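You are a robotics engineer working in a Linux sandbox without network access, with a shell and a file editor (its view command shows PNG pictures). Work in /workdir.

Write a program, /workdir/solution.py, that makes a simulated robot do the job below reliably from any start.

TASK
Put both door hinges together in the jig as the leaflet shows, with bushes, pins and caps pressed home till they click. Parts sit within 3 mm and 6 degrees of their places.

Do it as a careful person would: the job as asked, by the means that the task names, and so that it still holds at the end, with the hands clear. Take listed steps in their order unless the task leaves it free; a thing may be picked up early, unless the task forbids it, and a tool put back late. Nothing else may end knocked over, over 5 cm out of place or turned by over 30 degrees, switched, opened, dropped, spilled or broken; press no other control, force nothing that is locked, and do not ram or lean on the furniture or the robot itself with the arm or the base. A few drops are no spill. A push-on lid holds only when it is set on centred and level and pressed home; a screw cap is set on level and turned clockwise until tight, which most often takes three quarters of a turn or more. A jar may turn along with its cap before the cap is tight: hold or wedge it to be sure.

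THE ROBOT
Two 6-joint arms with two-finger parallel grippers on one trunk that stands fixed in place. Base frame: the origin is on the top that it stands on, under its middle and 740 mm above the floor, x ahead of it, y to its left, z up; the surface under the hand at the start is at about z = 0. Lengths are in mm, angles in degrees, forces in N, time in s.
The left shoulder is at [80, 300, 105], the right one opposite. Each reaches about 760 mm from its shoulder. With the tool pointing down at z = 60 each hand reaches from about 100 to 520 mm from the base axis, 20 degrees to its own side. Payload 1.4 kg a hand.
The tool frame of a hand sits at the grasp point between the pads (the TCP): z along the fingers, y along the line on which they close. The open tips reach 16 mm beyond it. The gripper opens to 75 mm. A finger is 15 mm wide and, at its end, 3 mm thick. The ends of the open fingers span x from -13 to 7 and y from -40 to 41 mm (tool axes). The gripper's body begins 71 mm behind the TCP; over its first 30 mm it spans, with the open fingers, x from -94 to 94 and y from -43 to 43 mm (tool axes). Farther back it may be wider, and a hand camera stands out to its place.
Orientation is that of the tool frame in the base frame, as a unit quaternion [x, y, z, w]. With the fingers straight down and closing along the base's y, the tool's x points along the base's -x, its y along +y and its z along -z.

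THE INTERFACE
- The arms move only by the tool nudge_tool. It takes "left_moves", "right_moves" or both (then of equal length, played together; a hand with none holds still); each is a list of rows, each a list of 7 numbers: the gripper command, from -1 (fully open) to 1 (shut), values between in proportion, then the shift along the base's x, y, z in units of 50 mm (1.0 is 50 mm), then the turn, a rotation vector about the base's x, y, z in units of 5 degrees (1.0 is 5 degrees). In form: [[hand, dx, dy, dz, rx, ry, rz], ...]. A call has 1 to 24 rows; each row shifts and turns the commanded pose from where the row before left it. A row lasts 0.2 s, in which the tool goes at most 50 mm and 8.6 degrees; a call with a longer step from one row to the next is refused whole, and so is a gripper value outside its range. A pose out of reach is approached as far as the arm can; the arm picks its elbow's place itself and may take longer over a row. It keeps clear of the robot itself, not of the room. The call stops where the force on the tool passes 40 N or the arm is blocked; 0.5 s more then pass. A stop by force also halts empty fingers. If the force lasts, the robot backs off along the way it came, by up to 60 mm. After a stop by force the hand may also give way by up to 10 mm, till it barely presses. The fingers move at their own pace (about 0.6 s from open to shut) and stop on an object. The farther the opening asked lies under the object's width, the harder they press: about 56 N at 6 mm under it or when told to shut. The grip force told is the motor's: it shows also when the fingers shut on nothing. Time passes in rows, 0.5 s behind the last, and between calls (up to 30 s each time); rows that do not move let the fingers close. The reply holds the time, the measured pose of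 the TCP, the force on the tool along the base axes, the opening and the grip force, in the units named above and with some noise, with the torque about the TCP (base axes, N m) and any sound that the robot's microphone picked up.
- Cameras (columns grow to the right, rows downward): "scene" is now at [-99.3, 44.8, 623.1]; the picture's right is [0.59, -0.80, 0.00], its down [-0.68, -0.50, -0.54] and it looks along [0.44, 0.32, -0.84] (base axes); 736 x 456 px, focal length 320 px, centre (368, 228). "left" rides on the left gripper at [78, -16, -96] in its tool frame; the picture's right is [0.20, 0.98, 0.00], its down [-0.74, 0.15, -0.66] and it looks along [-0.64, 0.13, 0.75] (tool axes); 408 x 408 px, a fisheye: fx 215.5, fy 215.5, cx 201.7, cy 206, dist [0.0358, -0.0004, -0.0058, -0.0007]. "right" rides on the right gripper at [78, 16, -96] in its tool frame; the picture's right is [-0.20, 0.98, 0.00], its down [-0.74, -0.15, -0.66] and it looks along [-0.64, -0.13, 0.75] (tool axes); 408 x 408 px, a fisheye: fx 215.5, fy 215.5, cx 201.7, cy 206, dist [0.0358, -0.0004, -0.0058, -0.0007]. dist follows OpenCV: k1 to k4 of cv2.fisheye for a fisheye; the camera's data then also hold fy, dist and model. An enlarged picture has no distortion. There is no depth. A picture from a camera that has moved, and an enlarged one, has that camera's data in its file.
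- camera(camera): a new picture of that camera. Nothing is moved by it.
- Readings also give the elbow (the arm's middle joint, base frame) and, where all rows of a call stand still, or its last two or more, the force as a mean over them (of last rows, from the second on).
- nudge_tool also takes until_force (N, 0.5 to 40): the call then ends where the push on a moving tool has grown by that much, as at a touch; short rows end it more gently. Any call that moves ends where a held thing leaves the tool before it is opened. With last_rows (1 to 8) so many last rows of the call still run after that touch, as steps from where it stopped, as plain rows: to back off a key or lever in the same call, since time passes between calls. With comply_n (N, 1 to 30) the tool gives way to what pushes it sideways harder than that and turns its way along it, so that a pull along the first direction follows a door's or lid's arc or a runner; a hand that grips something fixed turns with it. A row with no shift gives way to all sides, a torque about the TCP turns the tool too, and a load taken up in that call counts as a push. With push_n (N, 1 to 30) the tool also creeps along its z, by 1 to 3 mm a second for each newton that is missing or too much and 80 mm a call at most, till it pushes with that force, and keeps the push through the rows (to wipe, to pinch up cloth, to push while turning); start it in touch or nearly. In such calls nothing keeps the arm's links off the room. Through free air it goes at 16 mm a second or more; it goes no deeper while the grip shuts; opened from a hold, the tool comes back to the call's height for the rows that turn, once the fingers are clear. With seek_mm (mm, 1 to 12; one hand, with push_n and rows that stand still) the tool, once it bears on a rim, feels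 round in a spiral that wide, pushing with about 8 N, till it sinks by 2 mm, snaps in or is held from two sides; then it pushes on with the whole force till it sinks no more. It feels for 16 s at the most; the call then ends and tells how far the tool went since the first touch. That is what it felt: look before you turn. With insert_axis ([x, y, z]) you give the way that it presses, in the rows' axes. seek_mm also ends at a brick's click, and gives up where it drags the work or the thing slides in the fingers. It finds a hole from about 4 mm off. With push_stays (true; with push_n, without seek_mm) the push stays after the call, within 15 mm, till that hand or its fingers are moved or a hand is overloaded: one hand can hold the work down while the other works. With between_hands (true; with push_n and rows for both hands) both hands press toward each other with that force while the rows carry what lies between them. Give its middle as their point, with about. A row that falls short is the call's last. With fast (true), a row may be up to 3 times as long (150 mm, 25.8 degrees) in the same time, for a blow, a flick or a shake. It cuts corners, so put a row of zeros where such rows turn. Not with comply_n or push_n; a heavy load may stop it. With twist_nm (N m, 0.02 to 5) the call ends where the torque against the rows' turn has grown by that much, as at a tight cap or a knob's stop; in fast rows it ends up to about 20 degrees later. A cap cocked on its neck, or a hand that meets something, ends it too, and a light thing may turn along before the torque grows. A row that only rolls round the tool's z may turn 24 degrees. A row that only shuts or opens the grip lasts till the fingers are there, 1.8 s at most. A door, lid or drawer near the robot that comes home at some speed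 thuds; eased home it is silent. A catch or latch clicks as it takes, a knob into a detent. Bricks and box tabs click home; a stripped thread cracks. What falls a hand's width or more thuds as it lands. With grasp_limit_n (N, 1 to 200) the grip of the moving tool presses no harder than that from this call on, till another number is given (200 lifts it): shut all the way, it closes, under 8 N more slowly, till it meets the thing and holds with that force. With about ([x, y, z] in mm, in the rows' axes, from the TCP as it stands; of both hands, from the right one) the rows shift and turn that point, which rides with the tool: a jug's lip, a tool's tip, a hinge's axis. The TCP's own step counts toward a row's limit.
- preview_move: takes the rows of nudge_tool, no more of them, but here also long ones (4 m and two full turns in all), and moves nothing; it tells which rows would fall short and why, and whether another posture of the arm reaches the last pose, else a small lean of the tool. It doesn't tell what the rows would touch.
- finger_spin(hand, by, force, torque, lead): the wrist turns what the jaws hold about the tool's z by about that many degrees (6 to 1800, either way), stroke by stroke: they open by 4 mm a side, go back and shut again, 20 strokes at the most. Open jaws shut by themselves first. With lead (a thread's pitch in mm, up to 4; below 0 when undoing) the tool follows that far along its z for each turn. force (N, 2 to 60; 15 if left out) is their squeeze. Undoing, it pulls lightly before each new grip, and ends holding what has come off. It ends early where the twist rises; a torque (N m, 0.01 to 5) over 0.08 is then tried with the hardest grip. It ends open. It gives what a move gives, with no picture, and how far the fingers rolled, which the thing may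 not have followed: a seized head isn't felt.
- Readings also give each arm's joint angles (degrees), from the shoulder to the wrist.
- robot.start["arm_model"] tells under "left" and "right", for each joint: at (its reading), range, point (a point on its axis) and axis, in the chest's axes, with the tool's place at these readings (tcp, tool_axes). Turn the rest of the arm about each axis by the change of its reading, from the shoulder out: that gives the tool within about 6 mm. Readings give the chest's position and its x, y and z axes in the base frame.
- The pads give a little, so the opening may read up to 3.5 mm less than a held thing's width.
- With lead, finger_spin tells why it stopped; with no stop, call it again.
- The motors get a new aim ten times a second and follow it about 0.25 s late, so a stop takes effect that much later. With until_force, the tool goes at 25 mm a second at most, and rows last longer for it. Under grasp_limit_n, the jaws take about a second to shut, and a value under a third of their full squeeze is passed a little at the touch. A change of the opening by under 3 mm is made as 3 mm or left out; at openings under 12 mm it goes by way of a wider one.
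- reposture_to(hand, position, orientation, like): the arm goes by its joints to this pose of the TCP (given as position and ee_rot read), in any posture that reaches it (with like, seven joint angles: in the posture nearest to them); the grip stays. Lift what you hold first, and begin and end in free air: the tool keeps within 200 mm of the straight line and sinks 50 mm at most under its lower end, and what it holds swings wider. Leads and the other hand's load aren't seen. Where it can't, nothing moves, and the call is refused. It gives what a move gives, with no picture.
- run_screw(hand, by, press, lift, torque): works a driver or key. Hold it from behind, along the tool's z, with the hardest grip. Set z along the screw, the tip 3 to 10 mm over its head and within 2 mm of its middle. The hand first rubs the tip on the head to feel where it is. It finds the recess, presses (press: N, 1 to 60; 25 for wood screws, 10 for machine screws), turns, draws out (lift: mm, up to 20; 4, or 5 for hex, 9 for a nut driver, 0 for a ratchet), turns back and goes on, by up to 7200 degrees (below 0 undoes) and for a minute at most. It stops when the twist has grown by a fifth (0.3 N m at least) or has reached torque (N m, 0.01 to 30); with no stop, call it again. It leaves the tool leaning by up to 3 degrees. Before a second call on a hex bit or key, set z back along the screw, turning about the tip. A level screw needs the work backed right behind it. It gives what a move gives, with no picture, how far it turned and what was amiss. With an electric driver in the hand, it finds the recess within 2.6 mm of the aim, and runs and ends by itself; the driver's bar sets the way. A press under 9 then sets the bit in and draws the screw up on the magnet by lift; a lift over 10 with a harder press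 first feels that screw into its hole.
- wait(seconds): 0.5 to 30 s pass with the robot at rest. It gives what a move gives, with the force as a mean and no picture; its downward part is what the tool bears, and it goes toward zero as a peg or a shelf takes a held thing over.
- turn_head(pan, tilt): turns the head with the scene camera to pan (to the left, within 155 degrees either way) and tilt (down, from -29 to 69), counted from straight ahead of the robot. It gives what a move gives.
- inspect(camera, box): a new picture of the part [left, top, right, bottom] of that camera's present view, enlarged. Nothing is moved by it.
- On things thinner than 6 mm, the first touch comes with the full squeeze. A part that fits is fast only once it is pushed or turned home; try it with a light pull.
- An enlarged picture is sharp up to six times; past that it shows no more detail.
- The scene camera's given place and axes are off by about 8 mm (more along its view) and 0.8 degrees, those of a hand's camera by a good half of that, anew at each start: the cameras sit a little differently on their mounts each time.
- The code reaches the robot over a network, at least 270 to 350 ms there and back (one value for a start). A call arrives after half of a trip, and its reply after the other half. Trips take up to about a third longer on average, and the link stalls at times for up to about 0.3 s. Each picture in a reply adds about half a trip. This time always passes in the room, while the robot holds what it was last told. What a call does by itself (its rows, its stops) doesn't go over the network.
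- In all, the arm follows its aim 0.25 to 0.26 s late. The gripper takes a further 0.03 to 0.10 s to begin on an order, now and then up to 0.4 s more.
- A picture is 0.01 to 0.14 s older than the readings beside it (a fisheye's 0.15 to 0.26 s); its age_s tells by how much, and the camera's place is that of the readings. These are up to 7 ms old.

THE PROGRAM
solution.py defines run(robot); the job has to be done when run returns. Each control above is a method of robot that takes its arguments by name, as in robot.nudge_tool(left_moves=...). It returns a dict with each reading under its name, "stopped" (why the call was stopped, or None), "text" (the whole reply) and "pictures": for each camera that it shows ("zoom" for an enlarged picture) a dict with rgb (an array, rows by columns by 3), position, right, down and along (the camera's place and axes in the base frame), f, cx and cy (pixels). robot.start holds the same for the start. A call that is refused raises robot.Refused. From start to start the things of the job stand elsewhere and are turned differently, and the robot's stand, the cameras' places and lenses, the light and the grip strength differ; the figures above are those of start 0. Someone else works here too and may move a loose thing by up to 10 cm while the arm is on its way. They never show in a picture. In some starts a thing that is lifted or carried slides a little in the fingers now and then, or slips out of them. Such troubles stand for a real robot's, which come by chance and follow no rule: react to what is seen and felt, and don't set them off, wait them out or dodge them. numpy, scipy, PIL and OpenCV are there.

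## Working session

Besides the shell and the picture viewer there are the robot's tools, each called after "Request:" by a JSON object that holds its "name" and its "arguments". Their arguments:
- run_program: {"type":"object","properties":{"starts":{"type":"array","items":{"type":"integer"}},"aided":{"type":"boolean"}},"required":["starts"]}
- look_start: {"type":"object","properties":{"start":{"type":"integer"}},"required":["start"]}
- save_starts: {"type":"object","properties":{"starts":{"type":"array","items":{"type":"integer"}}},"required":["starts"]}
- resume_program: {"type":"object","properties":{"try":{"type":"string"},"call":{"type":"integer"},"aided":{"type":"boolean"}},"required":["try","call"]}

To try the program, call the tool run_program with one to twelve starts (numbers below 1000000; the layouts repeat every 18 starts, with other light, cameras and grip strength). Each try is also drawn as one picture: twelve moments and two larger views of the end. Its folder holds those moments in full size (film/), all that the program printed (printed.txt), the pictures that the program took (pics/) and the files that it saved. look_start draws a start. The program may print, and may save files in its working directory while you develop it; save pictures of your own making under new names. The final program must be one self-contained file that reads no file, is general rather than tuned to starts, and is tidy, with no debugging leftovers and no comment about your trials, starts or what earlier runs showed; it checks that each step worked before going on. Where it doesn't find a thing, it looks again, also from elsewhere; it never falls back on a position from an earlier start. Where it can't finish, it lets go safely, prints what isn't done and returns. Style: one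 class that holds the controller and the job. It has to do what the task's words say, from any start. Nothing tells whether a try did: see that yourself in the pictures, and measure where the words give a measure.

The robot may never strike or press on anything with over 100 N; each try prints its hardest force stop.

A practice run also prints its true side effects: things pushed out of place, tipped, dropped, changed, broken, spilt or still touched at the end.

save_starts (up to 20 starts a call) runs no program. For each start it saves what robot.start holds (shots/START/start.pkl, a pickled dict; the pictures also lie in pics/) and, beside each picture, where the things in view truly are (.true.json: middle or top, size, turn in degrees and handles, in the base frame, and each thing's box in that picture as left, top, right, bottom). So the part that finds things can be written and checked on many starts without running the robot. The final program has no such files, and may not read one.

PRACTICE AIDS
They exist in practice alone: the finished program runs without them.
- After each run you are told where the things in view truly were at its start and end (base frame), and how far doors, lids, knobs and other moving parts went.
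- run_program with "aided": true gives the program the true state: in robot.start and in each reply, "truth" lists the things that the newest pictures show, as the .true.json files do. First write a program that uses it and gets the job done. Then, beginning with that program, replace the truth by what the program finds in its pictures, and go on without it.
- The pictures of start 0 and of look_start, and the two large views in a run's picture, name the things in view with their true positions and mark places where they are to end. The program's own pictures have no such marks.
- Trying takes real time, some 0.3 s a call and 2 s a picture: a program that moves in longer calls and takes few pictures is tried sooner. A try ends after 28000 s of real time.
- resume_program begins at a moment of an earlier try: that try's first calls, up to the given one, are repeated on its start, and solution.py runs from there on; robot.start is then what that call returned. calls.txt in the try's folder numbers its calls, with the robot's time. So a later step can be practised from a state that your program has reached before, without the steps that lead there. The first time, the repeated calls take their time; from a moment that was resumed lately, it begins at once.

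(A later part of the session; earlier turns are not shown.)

```bash
cd /workdir; cat src/25_models.py src/30_vision.py
```

```text
# ------------------------------------------------------- the parts' own shapes
STATIONS = (-60.0, 60.0)
PLATE_TOP, PAD_TOP, BOARD_TOP = 12.0, 18.0, 22.0


def jig_shape():
    pieces = [block((-124.1, 124.1), (-88.8, 89.7), (0, PLATE_TOP), "steel", 1.0, 8)]
    for x in STATIONS:
        pieces += [block((x - 37.8, x + 37.8), (30, 76.9), (PLATE_TOP + 1.2, PAD_TOP), "yellow"),
                   block((x - 37.1, x + 37.1), (68.0, 76.5), (PAD_TOP, 35.5), "yellow", 0.3)]
        for s in (-1, 1):
            pieces += [block((x + s * 9.1, x + s * 37.1), (52.0, 60.3), (PAD_TOP, 35.5), "yellow", 0.3),
                       block((x + s * 15.8, x + s * 22.7), (-54.3, 30), (PLATE_TOP + 1.2, PAD_TOP), "yellow", 0.3)]
    return shape(pieces)


def body_shape():
    return shape([turned([(12.9, 0), (12.9, 30)], "steel", 0.3), block((-8, 8), (9, 45.9), (0, 29.7), "steel", 0.8),
                  block((-29.1, 29.1), (45.9, 52), (0, 44.1), "steel"), rim((0, 0, 30), 8.2, Z, "steel")]
                 + [rim((x, y, 31.3), 4.45, n, "steel") for x in (-19.4, 19.4) for y, n in ((45.9, -Y), (52, Y))])


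def fork_shape():
    lug = [(s * (7.2 + 7.8 * np.cos(a)), 6.2 + 7.8 * np.sin(a)) for s in (-1, 1) for a in np.linspace(0, np.pi / 2, 5)]
    lug += [(-15, -45.3), (15, -45.3)]
    return shape([slab(lug, 0, 4.9, "dark", 0.5), slab(lug, 39.1, 44, "dark", 0.5),
                  block((-15, 15), (-50, -45.3), (0, 44), "dark", 0.5),
                  turned([(4, 44), (4, 64.4), (3.4, 65)], "steel", at=(0, -28.1), spacing=2.0)]
                 + [block((s * 15, s * 29), (-50, -45.3), (8.3, 44), "dark", 0.5) for s in (-1, 1)]
                 + [rim((0, 0, z), 6.1, Z, "dark") for z in (4.9, 44)]
                 + [rim((x, y, 26.4), 4.4, n, "dark") for x in (-21, 21) for y, n in ((-50, -Y), (-45.3, Y))])


def leaflet_shape():
    """The sheet alone gives the outline; the prop behind it only takes up room."""
    sheet, prop = ([(x, y, z) for x in (-210, 210) for y, z in side] for side in (((-96, 0), (-95, 0), (38, 265)), ((-90, 0), (96, 0), (38, 255))))
    model = shape([solid(sheet, "paper", 0, 8)])
    model.solids.append(solid(prop, "steel"))
    model.high[1] = 96
    return model


HOUSING = [block((-94, 22), (-60, 60), (-100, -70), "dark")]


@lru_cache(maxsize=None)
def finger_shape(opening):
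    sections = [(15.0, (-7.8, 6.2), (-0.55, 1.85)), (-12.9, (-31.7, 7.2), (0.55, 6.5)), (-51.0, (-64.3, 8.5), (2.0, 21.6))]
    pieces = []
    for s in (-1, 1):
        tip, knee, root = ([(x, s * (opening / 2 + y), z) for x in xs for y in ys] for z, xs, ys in sections)
        pieces += [solid(tip + knee, "dark", 0.6, 1.0), solid(knee + root, "dark", 0.6, 6.0)]
    model = shape(pieces)
    model.sharp[:] = False
    model.solids += HOUSING
    return model


SHAPES = {
    "jig": jig_shape(),
    "board": shape([block((-105, 105), (-75, 75), (0, BOARD_TOP), "steel", 1.0, 6)]),
    "leaflet": leaflet_shape(),
    "body": body_shape(),
    "fork": fork_shape(),
    "bush": shape([turned([(6.65, 0), (6.95, 0.3), (6.95, 26.2)], "brass"), turned([(10.92, 26.2), (10.92, 28.4)], "brass", 0.3),
                   rim((0, 0, 28.4), 6.0, Z, "brass")]),
    "pin": shape([turned([(4.0, 0), (5.0, 1.5), (5.0, 43.5)], "steel"),
                  turned([(8.85, 43.5), (8.85, 52.5), (7.4, 54)], "steel")]),
    "roller": shape([turned([(11.9, 0), (11.9, 12.1)], "blue", 0.4), rim((0, 0, 12.1), 5.05, Z, "blue")]),
    "cap": shape([turned([(7.9, 0), (8.0, 11.8)], "red", 0.3)]),
}


FEET = shape([turned([(58, 0), (58, 14)], "steel", spacing=20)]
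             + [block((22, 98), (y - 102, y + 102), (0, 3), "steel", 0, 50) for y in (-300, 300)]
             + [turned([(44, 0), (44, 70)], "dark", at=(60, y), spacing=20) for y in (-300, 300)])


def kind_of(name):
    return name.split()[0]


def corners(low, high):
    return np.array([(x, y, z) for x in (low[0], high[0]) for y in (low[1], high[1]) for z in (low[2], high[2])], float)


def gap_to(model, P, within):
    """How far points in the model's frame lie outside its box or, within that distance of the box, outside its pieces."""
    gap = norm(np.maximum(np.maximum(model.low - P, P - model.high), 0))
    near = gap < within
    if near.any():
        gaps = [(P[near] @ piece.planes[:, :3].T + piece.planes[:, 3]).max(1) for piece in model.solids]
        gap[near] = np.maximum(np.min(gaps, axis=0), np.where(gap[near] > 0, gap[near], -np.inf))
    return gap


def finger_gap(P, opening, spare=0.0):
    """How far points in the tool frame lie outside the fingers, whose outsides are grown by spare."""
    x, y, back = P[..., 0], np.abs(P[..., 1]) - opening / 2, 16 - P[..., 2]
    outside = np.maximum(np.maximum(0.96 * (y - 2.6 - 0.3 * back), x - 6.3 - 0.035 * back), -0.7 * (x + 7.5 + 1.03 * back))
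    return np.maximum(np.maximum(outside - spare, -y), np.maximum(-back, back - 75))


def finger_tips(opening):
    return np.array([(6, x, s * (opening / 2 + y), 16, 0) for x in (-7.5, 6.3) for y in (0, 2.6) for s in (-1, 1)])


@lru_cache(maxsize=None)
def rests(kind):
    """The poses in which the part can lie on a level top with its middle over the origin, the upright one first."""
    points = np.vstack([piece.points for piece in SHAPES[kind].solids])
    middle = SHAPES[kind].dots.mean(0) * (0, kind not in ROUND, 1)
    planes = np.unique(ConvexHull(points).equations.round(4), axis=0)
    heights = -planes[:, :3] @ middle - planes[:, 3]
    stable = ((middle + heights[:, None] * planes[:, :3]) @ planes[:, :3].T + planes[:, 3]).max(1) < 0.05
    poses = {}
    for normal, height in sorted(zip(planes[stable, :3], heights[stable]), key=lambda face: face[0][2]):
        if kind in ROUND:
            normal = np.array([norm(normal[:2]), 0, normal[2]])
        R = rot(unit(np.cross(normal, -Z) + 1e-6 * Y) * np.degrees(np.arccos(np.clip(-normal[2], -1, 1))))
        poses.setdefault(tuple(np.round(normal * 4)), frame(height * Z - R @ middle, R))
    return list(poses.values())


# Where a part is pinched: the point between the pads, the line they close on (None: any line across a round part),
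# the part's width there, and how much less such a grip is liked.
PINCHES = {
    "body": [((0, 29, 23), 0, 16, 0), ((0, 22, 24), 0, 16, 1), ((0, 35, 26.5), 0, 16, 2), ((0, 49, 38.5), 90, 6.1, 4),
             ((0, 0, 20), None, 25.8, 8)],
    "fork": [((0, -24, 39), 0, 30, 0), ((0, -17, 39), 0, 30, 1), ((0, -28.1, 55), None, 8, 8)],
    "bush": [((0, 0, 27.3), None, 22, 0)],
    "pin": [((0, 0, 51), None, 18, 0)],
    "roller": [((0, 0, 9), None, 24, 0)],
    "cap": [((0, 0, 8.5), None, 16, 0)],
}
PAD = np.array([-1.5, 0, 9.0])  # that point in the tool frame
ROUND = ("bush", "pin", "roller", "cap")
LOOKS = {"jig": "yellow", "bush": "brass", "roller": "blue", "cap": "red"}
BOARD = {"cap": (-75, BOARD_TOP), "roller": (-25, BOARD_TOP), "bush": (25, BOARD_TOP), "pin": (75, 5)}  # x and z of its places
WEIGHTS = {"body": 2.2, "fork": 1.8, "pin": 0.45, "bush": 0.15}  # N
FLOOR = 72.0  # what the arms carry about stays above this height


@lru_cache(maxsize=None)
def grips_of(kind, steep):
    """All the ways to hold a part: tool poses in its frame, with the width, a dislike and the family of each.

    Grips of one family differ only by a turn about a round part's axis."""
    rows, model = [], SHAPES[kind]
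    for point, line, width, dislike in PINCHES[kind]:
        for pitch in range(-180, 180, 10) if steep else range(-35, 41, 5):
            family = len(rows)
            for yaw in range(0, 360, 15) if line is None else (line + 90, line - 90):
                R = pointing(yaw, pitch)
                grip = frame(point - R @ PAD, R)
                if finger_gap(apply(inv(grip), model.dots), width + 5, 1.5).min() > 1.5:
                    rows.append((grip, width, dislike + min((pitch / 10) ** 2, 20), family if kind in ROUND else len(rows)))
    pose, width, dislike, family = map(np.array, zip(*rows))
    return SimpleNamespace(pose=pose, width=width, dislike=dislike, family=family)


def step_of(host, seat, hover, entry, stops, give, proud=0.0, tips=0.0):
    return SimpleNamespace(host=host, seat=np.array(seat), hover=hover, entry=entry, stops=stops, give=give, proud=proud, tips=tips)


# The leaflet's steps, in their order. A part's seat is given in the frame of its host. From the hover height over the seat
# the part comes down to where it enters and is fed in by way of the stops (y, z), aiming past each by give. One that
# snaps in may stand proud by so much before it is pressed with the fingertips that far apart.
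STEPS = {
    "body": step_of("jig", (0, 15.2, PAD_TOP), 42, 17.5, [(0, 14), (0, 0)], 2.5),
    "bush": step_of("body", (0, 0, 3.8), 46, 26.2, [(0, 23), (0, 10)], 2.0, 8, 14),
    "fork": step_of("jig", (0, 15.2, PLATE_TOP), 50, 6, [(-32, 0), (-16, 0), (0, 0)], 2.5),
    "pin": step_of("fork", (0, 0, 0.5), 64, 43.5, [(0, 40), (0, 34), (0, 22), (0, 9)], 2.0, 8),
    "roller": step_of("fork", (0, -28.1, 44), 34, 21, [(0, 18), (0, 4)], 2.0),
    "cap": step_of("fork", (0, -28.1, 56), 24, 9, [(0, 5.5)], 2.5, 7),
}
PARTS = [f"{kind} {station}" for kind in STEPS for station in (0, 1)]
# -------------------------------------------------------------------- vision
FAR, CELL = 1e5, 5.0
GRID = np.stack(np.meshgrid(np.arange(-450, 800, CELL), np.arange(-950, 950, CELL), 0, indexing="ij"), -1)[:, :, 0]
GLOBE = unit(np.random.default_rng(0).normal(size=(80, 3)))


def ramp(v, low, high):
    return np.clip((v - low) / (high - low), 0, 1)


def likeness(rgb, look):
    """How much each pixel looks like the material, from 0 to 1."""
    r, g, b = np.moveaxis(np.asarray(rgb, np.float32), -1, 0)
    top = np.maximum(np.maximum(r, g), b) + 6
    if look in ("yellow", "brass"):
        low = 0.25 if look == "yellow" else 0.12
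        return ramp((np.minimum(r, 1.25 * g) - b) / top, low, 2 * low) * ramp((r - g) / top, -0.25, -0.1)
    if look == "blue":
        return ramp((b - r) / top, 0.2, 0.4) * ramp((b - g) / top, 0.05, 0.15)
    if look == "red":
        return ramp((r - np.maximum(g, b)) / top, 0.2, 0.4)
    if look == "bench":
        return ramp((g - r) / top, 0.1, 0.22) * ramp((g - b) / top, -0.02, 0.04)
    if look == "paper":
        return ramp(r, 70, 100) * ramp((r - g) / top, -0.15, -0.05)
    if look == "dark":
        return (1 - ramp(top, 130, 190)) * (1 - ramp(top - np.minimum(np.minimum(r, g), b), 24, 40))
    return np.ones_like(r)


COLOURED = ("yellow", "brass", "blue", "red", "paper")


def view_of(rgb, f, centre, depth):
    """A picture ready for measuring. depth tells how far away the robot is where it shows."""
    return SimpleNamespace(rgb=rgb, tone=16 * np.sqrt(rgb), f=f, centre=centre, depth=depth, maps={})


def shrunk(view, scale):
    rgb, depth = (cv2.resize(image, None, fx=scale, fy=scale, interpolation=way)
                  for image, way in ((view.rgb, cv2.INTER_AREA), (view.depth, cv2.INTER_NEAREST)))
    return view_of(cv2.GaussianBlur(rgb, (0, 0), 0.5), view.f * scale, (view.centre + 0.5) * scale - 0.5, depth)


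def project(view, P):
    return view.centre + view.f * P[..., :2] / np.maximum(P[..., 2:], 1.0)


def outline(view, model, pose, others=()):
    """The model's edge points that the camera sees, with the picture's normals there.

    pose is the model's frame in the camera's; others are (model, pose) pairs that may hide it."""
    eye = inv(pose)[:3, 3]
    ray = unit(eye - model.P)
    a, b = (ray * model.A).sum(1), (ray * model.B).sum(1)
    border = (a * b < 0) & ~model.inner
    uv = project(view, apply(pose, model.P))
    keep = (border | (model.sharp & (np.maximum(a, b) > 0.08))) & (apply(pose, model.P)[:, 2] > 20)
    keep &= (uv > 3).all(1) & (uv < np.array(view.rgb.shape[1::-1]) - 4).all(1)
    i = np.flatnonzero(keep)
    i = i[view.depth[uv[i, 1].astype(int), uv[i, 0].astype(int)] > apply(pose, model.P[i])[:, 2]]
    i = i[~crossed(model.solids, model.P[i], eye - model.P[i], -0.15)]
    for other, at in others:
        to_other = inv(at) @ pose
        P = apply(to_other, model.P[i])
        i = i[~crossed(other.solids, P, inv(at)[:3, 3] - P, 0.8)]
    P, T, A, B, ray, border = model.P[i], model.T[i], model.A[i], model.B[i], ray[i], border[i]
    out = unit(np.cross(T, ray))
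    out *= np.where((out * (A + B)).sum(1) < 0, -1, 1)[:, None]
    bulge = np.where(border[:, None], out, unit(A + B))
    P = P + model.radius[i, None] * (bulge - (A + B) / (1 + (A * B).sum(1))[:, None])
    uv = project(view, apply(pose, P))
    along = unit(project(view, apply(pose, P + 0.1 * T)) - uv)
    normal = along[:, ::-1] * [1, -1]
    normal *= np.sign(((project(view, apply(pose, P + 0.1 * out)) - uv) * normal).sum(1) + 1e-12)[:, None]
    look = model.look[i]
    alone = np.zeros(len(i), bool)
    for name in set(look) & set(COLOURED):
        k = np.flatnonzero((look == name) & ~model.hole[i])
        Q = model.P[i[k]] + 0.6 * out[k]
        alone[k] = ~crossed([s for s in model.solids if s.look == name], Q + 60 * ray[k], -260 * ray[k], 0)
    weight = np.where(alone, 1.0, np.where(border, 0.8, np.where(model.inner[i], 0.35, 0.55)))
    return SimpleNamespace(P=P, uv=uv, normal=normal, look=look, alone=alone, hole=model.hole[i], weight=weight)


def edge_peaks(view, line, reach, count=3):
    """For each outline point, the strongest steps of colour along its normal: offsets in pixels and strengths."""
    steps = np.arange(-reach - 3, reach + 3.1, 0.5)
    at = line.uv[:, None] + steps[:, None] * line.normal[:, None]
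    tone = 0
    for k in (-1.5, 0, 1.5):
        q = (at + k * line.normal[:, None, ::-1] * [1, -1]).astype(np.float32)
        tone = tone + cv2.remap(view.tone, q[..., 0], q[..., 1], cv2.INTER_LINEAR, borderMode=cv2.BORDER_REPLICATE) / 3
    slope = norm(tone[:, 2:] - tone[:, :-2])
    left, mid, right = slope[:, 3:-5], slope[:, 4:-4], slope[:, 5:-3]
    strength = np.where((mid >= left) & (mid > right), mid.clip(1.0) - 1.0, 0)
    strength = strength / (strength + 8)
    for name in set(line.look):
        k = (line.look == name) & ~line.hole
        like = likeness((tone[k] / 16) ** 2, name)
        inside, outside = like[:, :-10], like[:, 10:]
        if name in COLOURED:
            inside = inside * np.where(line.alone[k, None], (inside - outside).clip(0) ** 0.5, outside)
        strength[k] *= 0.03 + 0.97 * inside
    offset = steps[5:-5] + 0.25 * (left - right) / np.minimum(left - 2 * mid + right, -1e-6) * (strength > 0)
    best = np.argsort(-strength, axis=1)[:, :count]
    return np.take_along_axis(offset, best, 1), np.take_along_axis(strength, best, 1)


def refine(view, model, pose, prior, sigma, others=(), reaches=(8, 4, 2)):
    """Pull the model onto the picture's edges. sigma says how far it may lie from the prior, in its own axes.

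    Returns the pose, the share of the outline found, and the information that the picture gave."""
    inverse = np.diag(1 / np.asarray(sigma, float) ** 2) if np.ndim(sigma) == 1 else np.linalg.inv(sigma)
    found, support, information = 0.0, 0.0, np.zeros((6, 6))
    for reach in reaches:
        line = outline(view, model, pose, others)
        if len(line.P) < 8:
            return SimpleNamespace(pose=pose, found=0.0, support=0.0, information=np.zeros((6, 6)), count=0)
        offset, strength = edge_peaks(view, line, reach)
        trust = line.weight * min(1.0, 60 / len(line.P)) ** 0.5
        for spread in np.linspace(0.7, 0.3, 4) * reach:
            C = apply(pose, line.P)
            miss = offset - ((project(view, C) - line.uv) * line.normal).sum(1)[:, None]
            vote = strength * np.exp(-0.5 * (miss / spread) ** 2)
            error = (vote * miss).sum(1) / (vote.sum(1) + 1e-9)
            w = trust * vote.max(1) / max(0.35, 0.3 * spread) ** 2
            g = np.c_[line.normal, -(line.normal * C[:, :2]).sum(1) / C[:, 2]] * (view.f / C[:, 2:]) @ pose[:3, :3]
            J = np.c_[g, np.radians(np.cross(line.P, g))]
            information = (J.T * w) @ J
            pull = inverse @ twist(inv(prior) @ pose)
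            pose = pose @ screw(np.linalg.solve(information + inverse, J.T @ (w * error) - pull))
        hit = (np.minimum(strength / 0.3, 1) * np.exp(-0.5 * (miss / 0.8) ** 2)).max(1)
        found = (hit @ line.weight) / line.weight.sum()
        support = (hit * strength.max(1) ** 0.5) @ line.weight
    return SimpleNamespace(pose=pose, found=found, support=support, information=information, count=len(line.P))


def edge_maps(view, look):
    """Half-size maps of edge strength for eight directions."""
    if look not in view.maps:
        image = 120 * likeness(view.rgb, look)[..., None] if look in COLOURED else view.tone
        image = cv2.resize(image, None, fx=0.5, fy=0.5, interpolation=cv2.INTER_AREA)
        gx, gy = (np.atleast_3d(cv2.Sobel(image, -1, *d)) / 8 for d in ((1, 0), (0, 1)))
        size = [norm(gx * np.cos(a) + gy * np.sin(a)) for a in np.arange(8) * np.pi / 8]
        maps = [(size[k] - size[k - 4]) / (size[k] + 5) for k in range(8)]
        view.maps[look] = [cv2.GaussianBlur(np.maximum(m, 0.4 * m).astype(np.float32), (0, 0), 1.3) for m in maps]
    return view.maps[look]


def slide(view, model, pose, reach, others=()):
    """Shift the model across the picture, by up to reach mm, to where its outline fits best."""
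    line = outline(view, model, pose, others)
    if len(line.P) < 8:
        return 0.0, pose
    depth = apply(pose, line.P)[:, 2].mean()
    n = int(np.clip(reach * view.f / depth / 2, 2, 110))
    use = np.flatnonzero(line.alone | ((line.weight > 0.4) & ~np.isin(line.look, COLOURED)))
    use = use[::len(use) // 200 + 1]
    looks = np.where(line.alone, line.look, "any")[use]
    maps = {look: [np.pad(m, n + 2) for m in edge_maps(view, look)] for look in set(looks)}
    turn = np.round(np.arctan2(line.normal[:, 1], line.normal[:, 0]) * 8 / np.pi).astype(int) % 8
    total = np.zeros((2 * n + 1, 2 * n + 1), np.float32)
    for (u, v), k, look in zip(np.round(line.uv[use] / 2 - 0.25).astype(int) + 2, turn[use], looks):
        total += maps[look][k][v:v + 2 * n + 1, u:u + 2 * n + 1]
    grid = np.arange(-n, n + 1) / n
    total *= 1 - 0.15 * (grid[:, None] ** 2 + grid ** 2)
    v, u = np.unravel_index(total.argmax(), total.shape)
    return total[v, u] / (len(use) + 20), shifted(pose, np.array([u - n, v - n, 0]) * 2 * depth / view.f)


def locate(view, model, prior, sigma, others=(), tries=8, keep=3):
    """Find the model near the prior: slide it from a number of guesses, then refine the best of them."""
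    spread = np.diag(np.asarray(sigma, float) ** 2) if np.ndim(sigma) == 1 else sigma
    reach = 2.5 * np.sqrt(np.diag(spread)[:3].max())
    rng = np.random.default_rng(0)
    guesses = []
    for k in range(tries):
        pose = prior @ screw((k > 0) * rng.multivariate_normal(np.zeros(6), spread))
        was, now = apply(prior, model.middle), apply(pose, model.middle)
        guesses.append(slide(view, model, shifted(pose, was * now[2] / was[2] - now), reach, others))
    guesses.sort(key=lambda guess: -guess[0])
    fits = [refine(view, model, pose, prior, spread, others) for pose in [prior] + [g[1] for g in guesses[:keep]]]
    inverse = np.linalg.inv(spread)

    def merit(fit):
        d = twist(inv(prior) @ fit.pose)
        return fit.support * np.exp(-0.006 * d @ inverse @ d)

    best = max(fits, key=merit)
    return refine(view, model, best.pose, prior, spread, others, reaches=(3, 2))


def search(view, camera, model, poses, reach, others=(), lean=1.0):
    """The best fit of the model among level poses, each of which may be off by the reach. Poses are in the base frame."""
    eye, distance = camera[:3, 3], norm(apply(poses[0], model.middle) - camera[:3, 3])
    small = shrunk(view, min(1.0, 130 * distance / model.size / view.f))
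    guesses = []
    for pose in poses:
        score, moved = slide(small, model, inv(camera) @ pose, reach, others)
        was, ray = apply(pose, model.middle), apply(camera @ moved, model.middle) - eye
        guesses.append((score, shifted(pose, eye + ray * (was[2] - eye[2]) / ray[2] - was)))
    guesses.sort(key=lambda guess: -guess[0])
    fits = []
    for _, pose in guesses[:5 + len(poses) // 30]:
        A = carry(inv(pose) @ frame(apply(pose, model.middle)))
        spread = A @ np.diag(np.array([reach, reach, 0.015 * distance, lean, lean, 10]) ** 2) @ A.T
        prior = inv(camera) @ pose
        fit = refine(small, model, prior, prior, spread, others, (6, 4, 2))
        fits.append(refine(view, model, fit.pose, prior, spread, others, (5, 3, 2)))
    return max(fits, key=lambda fit: fit.support * fit.found)
```

```bash
cd /workdir; cat src/40_core.py src/41_look.py
```

```text
class HingeAssembly:
    """Keeps a running estimate of the robot and the parts, moves the arms, and works through the leaflet."""

    def __init__(self, robot):
        self.robot = robot
        self.state = robot.start
        self.nodes = {}
        self.cov = np.zeros((0, 0))
        self.head = self.read_pose(robot.start["pictures"]["scene"])
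        self.declare("scene camera", "head", np.eye(4), (5, 5, 8, 0.6, 0.6, 0.6))
        self.arms = {}
        for hand in SIDE:
            tool = self.reading(hand)
            joints = backward(hand, tool)
            self.arms[hand] = SimpleNamespace(aim=tool, joints=joints, lag=np.zeros(6), bias=np.zeros(6), opening=75.0, load=None,
                                              width=0.0, rest=joints, parked=True, known=False, barred=[])
            self.declare(hand + " offsets", None, np.zeros(6), (1.2, 0.8, 1.2, 2.5, 2.5, 3.0))
            self.declare(hand + " slack", None, np.zeros(6), SLACK)
            self.declare(hand + " camera", hand, MOUNT[hand], (4, 4, 4, 0.35, 0.35, 0.35))
        self.wall = self.active = None
        self.bench = np.zeros(GRID.shape[:2], np.float32)
        self.clicks = 0
        self.done = []

    # ---------------------------------------------------------- the estimate
    def declare(self, name, parent, value, sigma):
        """Start the estimate of a pose in its parent's frame (or of six joint errors) afresh."""
        if name not in self.nodes:
            self.nodes[name] = SimpleNamespace(slot=slice(len(self.cov), len(self.cov) + 6), misses=0, upset=False, clicks=0)
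            self.cov = np.pad(self.cov, (0, 6))
        node = self.nodes[name]
        node.parent, node.value, node.lost = parent, value, False
        self.cov[node.slot] = self.cov[:, node.slot] = 0
        self.loosen(name, sigma)

    def loosen(self, name, sigma, about=None):
        """Add doubt along a pose's own axes, or along those of a frame given in its parent's."""
        node = self.nodes[name]
        A = np.eye(6) if about is None else carry(inv(node.value) @ about)
        self.cov[node.slot, node.slot] += A @ (np.diag(np.square(sigma)) if np.ndim(sigma) == 1 else sigma) @ A.T

    def joint_errors(self, hand, joints):
        return self.nodes[hand + " offsets"].value + self.nodes[hand + " slack"].value + wrist_sag(hand, joints)

    def true_joints(self, hand):
        arm = self.arms[hand]
        return arm.joints + self.joint_errors(hand, arm.joints) - arm.lag

    def trace(self, name):
        """The pose in the base frame, and how it depends on everything that is estimated."""
        J = np.zeros((6, len(self.cov)))
        if name in (None, "head"):
            return (self.head if name else np.eye(4)), J
        if name in SIDE:
            frames = chain(name, self.true_joints(name))
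            J[:, self.nodes[name + " offsets"].slot] = J[:, self.nodes[name + " slack"].slot] = joint_axes(frames)
            return frames[-1], J
        node = self.nodes[name]
        T, J = self.trace(node.parent)
        T = T @ node.value
        J[:, node.slot] += carry(T)
        return T, J

    def pose(self, name, within=None):
        return inv(self.trace(within)[0]) @ self.trace(name)[0]

    def relation(self, name, within):
        (T, J), (W, K) = self.trace(name), self.trace(within)
        return inv(W) @ T, carry(inv(T)) @ (J - K)

    def learn(self, J, spread, step, information):
        """Pass a correction of one relative pose on to everything that it depends on."""
        gain = self.cov @ J.T @ np.linalg.inv(spread)
        self.cov -= gain @ (spread - np.linalg.inv(np.linalg.inv(spread) + information)) @ gain.T
        self.cov = (self.cov + self.cov.T) / 2
        change = gain @ step
        for node in self.nodes.values():
            node.value = node.value + change[node.slot] if node.value.ndim == 1 else node.value @ screw(change[node.slot])

    def assume(self, name, within, pose, sigma, point=(0, 0, 0)):
        """Learn that the thing has this pose within another, to sigma along the other's axes at a point of the thing."""
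        now, J = self.relation(name, within)
        spread = J @ self.cov @ J.T + 1e-4 * np.eye(6)
        A = carry(inv(frame(apply(now, point))) @ now)
        information = A.T @ np.diag(1 / np.square(sigma, dtype=float)) @ A
        self.learn(J, spread, np.linalg.solve(np.linalg.inv(spread) + information, information @ twist(inv(now) @ pose)), information)

    def hand_over(self, name, parent):
        """From now on the thing moves with another parent."""
        node = self.nodes[name]
        node.value, J = self.relation(name, parent)
        node.parent = parent
        A = np.eye(len(self.cov))
        A[node.slot] = J
        self.cov = A @ self.cov @ A.T

    def is_lost(self, name):
        return name in self.nodes and (self.nodes[name].lost or self.is_lost(self.nodes[name].parent))

    def things(self):
        return [name for name in self.nodes if kind_of(name) in SHAPES and not self.is_lost(name)]

    def model(self, name):
        if name in SIDE:
            return finger_shape(round(2 * self.state[name + "_gripper_width"]) / 2)
        return SHAPES[kind_of(name)]

    def middle(self, name):
        return apply(self.pose(name), self.model(name).middle)

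    def bounds(self, name, margin=0.0):
        model = self.model(name)
        low, high = ((-25, model.low[1] + 12, -20), (10, model.high[1] - 12, 16)) if name in SIDE else (model.low, model.high)
        return apply(self.pose(name), corners(np.subtract(low, margin), np.add(high, margin)))

    def trail(self, *what):
        pass
    # --------------------------------------------------------------- looking
    @staticmethod
    def read_pose(picture):
        u, _, v = np.linalg.svd(np.array([picture["right"], picture["down"], picture["along"]], float).T)
        return frame(picture["position"], u @ v)

    def picture(self, camera, points=None):
        """A picture of that camera, enlarged as far as it still takes in the points."""
        lens = self.robot.start["pictures"][camera]
        middle = np.array(lens["rgb"].shape[1::-1]) / 2
        half = middle * (0.8 if camera in SIDE else 1)
        if points is not None:
            P = apply(inv(self.pose(camera + " camera")), points)
            angle = np.arctan2(norm(P[:, :2]), P[:, 2]).clip(0, 1.2)
            radius = angle * (1 + lens["dist"][0] * angle ** 2) if camera in SIDE else np.tan(angle)
            uv = np.clip((lens["cx"], lens["cy"]) + lens["f"] * radius[:, None] * unit(P[:, :2]), middle - half, middle + half)
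            small = middle * max((np.ptp(uv, axis=0) / middle).max() / 2, 0.18)
            middle, half = np.clip((uv.min(0) + uv.max(0)) / 2, middle - half + small, middle + half - small), small
        picture = self.ask("inspect", camera=camera, box=[int(v) for v in np.r_[middle - half, middle + half]])["pictures"]["zoom"]
        if camera not in SIDE:
            self.head = self.read_pose(picture)
        rgb = cv2.GaussianBlur(np.asarray(picture["rgb"], np.float32), (0, 0), 0.8)
        view = view_of(rgb, float(picture["f"]), np.array([picture["cx"], picture["cy"]]) - 0.5, np.full(rgb.shape[:2], FAR, np.float32))
        view.source, view.camera = camera, camera + " camera"
        self.shade(view)
        return view

    def shade(self, view):
        """Mark where the robot itself shows in the picture."""
        balls = [np.c_[np.linspace(*POLE[:2], 60), np.full(60, POLE[2])]]
        for hand, arm in self.arms.items():
            own = arm_balls(hand, arm.opening)
            own = own[own[:, 0] < (2 if hand == view.source else 7)]
            balls.append(np.c_[place_balls(chain(hand, self.true_joints(hand)), own), own[:, 4]])
        balls = np.vstack(balls)
        P = apply(inv(self.pose(view.camera)), balls[:, :3])
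        for k in np.argsort(-P[:, 2]):
            if P[k, 2] > max(2 * balls[k, 3], 0.4 * norm(P[k])):
                rays = unit(P[k]) + balls[k, 3] / norm(P[k]) * GLOBE
                cv2.fillConvexPoly(view.depth, cv2.convexHull(project(view, 1000 * rays).astype(np.int32)), float(P[k, 2]))

    def screens(self, view, name):
        """The things that may hide this one in the picture, with their poses in the camera's frame."""
        names = self.things() + [view.source] * (view.source in SIDE)
        return [(self.model(n), self.pose(n, view.camera)) for n in names if n != name]

    def observe(self, view, name, least=0.5, gate=60):
        """Find the thing in the picture near where it is expected, and learn from it. Tells whether it was found."""
        prior, J = self.relation(name, view.camera)
        model = self.model(name)
        ray = inv(prior)[:3, 3] - model.middle
        spread = J @ self.cov @ J.T + 0.01 * np.eye(6)
        spread[:3, :3] += np.outer(ray, ray) * (0.002 if name == "jig" else 0.006) ** 2
        vague = np.sqrt(np.diag(spread)[:3].max()) * view.f / norm(ray)
        fit = locate(view, model, prior, spread, self.screens(view, name), int(np.clip(vague / 2, 1, 10)), 1 + 2 * (vague > 8))
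        step = twist(inv(prior) @ fit.pose)
        surprise = step @ np.linalg.solve(spread, step)
        self.trail("observe", view, name, prior, fit, surprise)
        if fit.found < least or fit.count < 15 or surprise > gate:
            return False
        self.learn(J, spread, step, fit.information)
        return True

    def look(self, camera, names, margin=6.0):
        """Take a picture of the first thing and observe all. Tells whether the first was found."""
        view = self.picture(camera, self.bounds(names[0], margin))
        return [self.observe(view, name) for name in names][0]

    # ------------------------------------------------------------- searching
    def from_above(self, view, image, height):
        """The image as a map of the bench at that height."""
        P = apply(inv(self.pose(view.camera)), GRID + height * Z)
        uv = np.where(P[..., 2:] > 30, project(view, P), -9).astype(np.float32)
        return cv2.remap(np.float32(image), uv[..., 0], uv[..., 1], cv2.INTER_LINEAR)

    def spots(self, view, name, near):
        """Places where something of the thing's colour and size lies that nothing known accounts for, the likeliest first."""
        kind, model = kind_of(name), self.model(name)
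        known, ground = np.uint8(view.depth < FAR), np.zeros(view.depth.shape, np.uint8)
        for other, at in self.screens(view, name) + [(FEET, inv(self.pose(view.camera)))]:
            canvas = ground if kind in LOOKS and any(other is top for top in (SHAPES["jig"], SHAPES["board"], FEET)) else known
            for piece in other.solids:
                P = apply(at, np.vstack([piece.points, piece.edges[:, :3]]))
                if (P[:, 2] > 20).sum() > 2:
                    cv2.fillConvexPoly(canvas, cv2.convexHull(project(view, P[P[:, 2] > 20]).astype(np.int32)), 1)
        known, bench = cv2.dilate(known, np.ones((3, 3))), likeness(view.rgb, "bench")
        own = likeness(view.rgb, LOOKS[kind]) if kind in LOOKS else 1 - bench
        layers = np.dstack([own * (1 - known), np.maximum(bench, ground) * (1 - known), 1 - known])
        own, around, shown = np.moveaxis(self.from_above(view, layers, model.middle[2]), -1, 0)
        narrow, wide = (lambda image, share=share: cv2.GaussianBlur(image, (0, 0), share * model.size / CELL) for share in (0.18, 0.5))
        score = (narrow(own) - wide(own)) * ramp(wide(around) / (wide(shown) + 1e-6), 0.25, 0.55)
        peaks = (score > 0.06) & (score == cv2.dilate(score, np.ones((7, 7))))
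        places = GRID[peaks] + model.middle[2] * Z
        doubt = 1 if near is None else 1 + (norm(places[:, :2] - near[:2]) / 250) ** 2
        return places[np.argsort(-score[peaks] / doubt)]

    def top_at(self, spot):
        """How high the surface is on which a thing would lie there."""
        tops = [top for name, top in (("jig", PLATE_TOP), ("board", BOARD_TOP)) if name in self.things()
                and (np.abs(apply(inv(self.pose(name)), spot)[:2]) < self.model(name).high[:2]).all()]
        return max(tops, default=0.0)

    def recognise(self, view, name, model, poses, reach, least):
        """Search the picture for the thing near these poses, and take note of it where it is found."""
        fit = search(view, self.pose(view.camera), model, poses, reach, self.screens(view, name))
        self.trail("observe", view, name, fit.pose, fit, -1)
        if fit.found < least + 0.1 * (fit.count < 0.18 * len(model.P)) or fit.count < 40:
            return False
        ray = inv(fit.pose)[:3, 3] - model.middle
        self.declare(name, view.camera, fit.pose, np.zeros(6))
        self.loosen(name, np.diag([4, 4, 4, 9, 9, 9]) + np.outer(*[np.r_[0.04 * ray, 0, 0, 0]] * 2), fit.pose @ frame(model.middle))
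        self.hand_over(name, None)
        at = self.pose(name)
        rest = max(poses, key=lambda pose: pose[2, :3] @ at[2, :3])
        level = flat(0, 0, 0, yaw_of(at @ inv(rest))) @ rest
        level[:2, 3] += (apply(at, model.middle) - apply(level, model.middle))[:2]
        self.assume(name, None, level, (FAR, FAR, 0.2, 0.1, 0.1, FAR), model.middle)
        return True

    def seek(self, view, name, near, tried):
        """Take a closer look at the places in the picture where the thing may be. Tells whether it was found."""
        kind, model = kind_of(name), self.model(name)
        if kind == "leaflet":
            return self.seek_leaflet(view)
        if kind == "board":
            model = group(model, [(self.model(part), place) for part, place in self.stock().items()])
        fresh = [spot for spot in self.spots(view, name, near) if all(norm(spot - other) > 25 for other in tried.setdefault(kind, []))]
        for spot in fresh[:4]:
            tried[kind].append(spot)
            close = self.picture(view.source, spot + corners(*np.outer((-0.62, 0.62), (1, 1, 0.3)) * (model.size + 20)))
            floor = self.top_at(spot) if kind in PINCHES else 0.0
            poses = [flat(*spot[:2], floor, yaw) @ rest for rest in rests(kind)[:None if name in self.nodes and self.nodes[name].upset else 1]
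                     for yaw in range(0, 1 if kind in ROUND and abs(rest[2, 2]) > 0.9 else 360, 10)]
            if self.recognise(close, name, model, poses, 0.3 * model.size, 0.56):
                if kind == "board":
                    self.take_stock(close)
                return True
        return False

    def seek_leaflet(self, view):
        """The leaflet stands behind the jig, with its back to the wall."""
        if "jig" not in self.things():
            return False
        jig = self.pose("jig")
        poses = [jig @ flat(x, 345, 0, yaw) for x in (-100, 0, 100) for yaw in (-12, -6, 0, 6, 12)]
        if not self.recognise(view, "leaflet", SHAPES["leaflet"], poses, 70, 0.5):
            return False
        self.wall = np.r_[-jig[:3, 1], (self.bounds("leaflet") @ jig[:3, 1]).max()]
        return True

    def stock(self):
        """The parts that should be on the board, with their places."""
        places = {f"{kind} {i}": np.array([x, y, z]) for kind, (x, z) in BOARD.items() for i, y in enumerate((-40, 40))}
        return {name: self.nodes[name].value[:3, 3] if name in self.nodes else place for name, place in places.items()
                if name not in self.nodes or self.nodes[name].parent == "board"}

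    def take_stock(self, view):
        """Put the parts that should be on the board at those of their places that are seen to hold one."""
        board, stock = self.pose("board", view.camera), self.stock()
        for kind, (x, z) in BOARD.items():
            places = [frame((x, y, z)) for y in (-40, 40)]
            fits = [refine(view, SHAPES[kind], board @ at, board @ at, (3, 3, 2, 1, 1, 1), [(SHAPES["board"], board)]) for at in places]
            order = np.argsort([-fit.found if fit.count > 10 else -0.5 for fit in fits])
            for name, k in zip((name for name in stock if kind_of(name) == kind), order):
                self.declare(name, "board", places[k], (2, 2, 0.3, 0.5, 0.5, 0.01))

    def head_views(self, pans):
        for pan in pans:
            self.ask("turn_head", pan=float(np.clip(pan, -150, 150)), tilt=64.0)
            self.loosen("scene camera", (0.5, 0.5, 0.5, 0.1, 0.1, 0.1))
            view = self.picture("scene")
            self.bench = np.maximum(self.bench, self.from_above(view, likeness(view.rgb, "bench"), 0))
            yield view

    def hand_views(self, near, count):
        """Pictures from a hand over one part of the bench after another, the nearest to the place first."""
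        places = GRID[::30, ::30][cv2.GaussianBlur(self.bench, (0, 0), 10)[::30, ::30] > 0.15]
        for place in [near] + sorted(places, key=lambda place: norm(place - near))[1:count]:
            tools = self.stances(place, (130,))
            costs = {hand: self.costs(hand, tools[:, None], 75) + 3 * (hand != self.active) for hand in SIDE}
            hand = min(SIDE, key=lambda hand: costs[hand].min())
            if costs[hand].min() < np.inf:
                with suppress(RuntimeError):
                    self.take_turn(hand)
                    self.arms[hand].opening = 75.0
                    self.go(hand, tools[costs[hand].argmin()])
                yield self.picture(hand)

    def overviews(self, near):
        """Pictures in which to search: from the working hand, from the head, and then from the hands moved about."""
        if self.active:
            self.grip(self.active, 75 if self.pose(self.active)[2, 3] > FLOOR + 15 else self.arms[self.active].opening)
            yield self.picture(self.active)
        pan = self.robot.start["head pan, tilt"][0] if near is None else np.degrees(np.arctan2(near[1], max(near[0], 0) + 150))
        yield from self.head_views(pan + np.array([0, -45, 45]))
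        if self.wall is not None:
            yield from self.hand_views(self.middle("jig") if near is None else near, 5)
            for hand in SIDE:
                self.park(hand)
        yield from self.head_views(pan + np.array([-20, 20, -100, 100]))
        if self.wall is not None:
            yield from self.hand_views(self.middle("jig") if near is None else near, 24)

    def find(self, names, near=None):
        """Look for the things from one place after another until all are found."""
        for name in set(names) & set(self.nodes):
            self.nodes[name].lost = True
        for view in self.overviews(near):
            tried = {}
            names = [name for name in names if not self.seek(view, name, near, tried)]
            if not names:
                return
        raise RuntimeError("can't find the " + " and the ".join(names))
```

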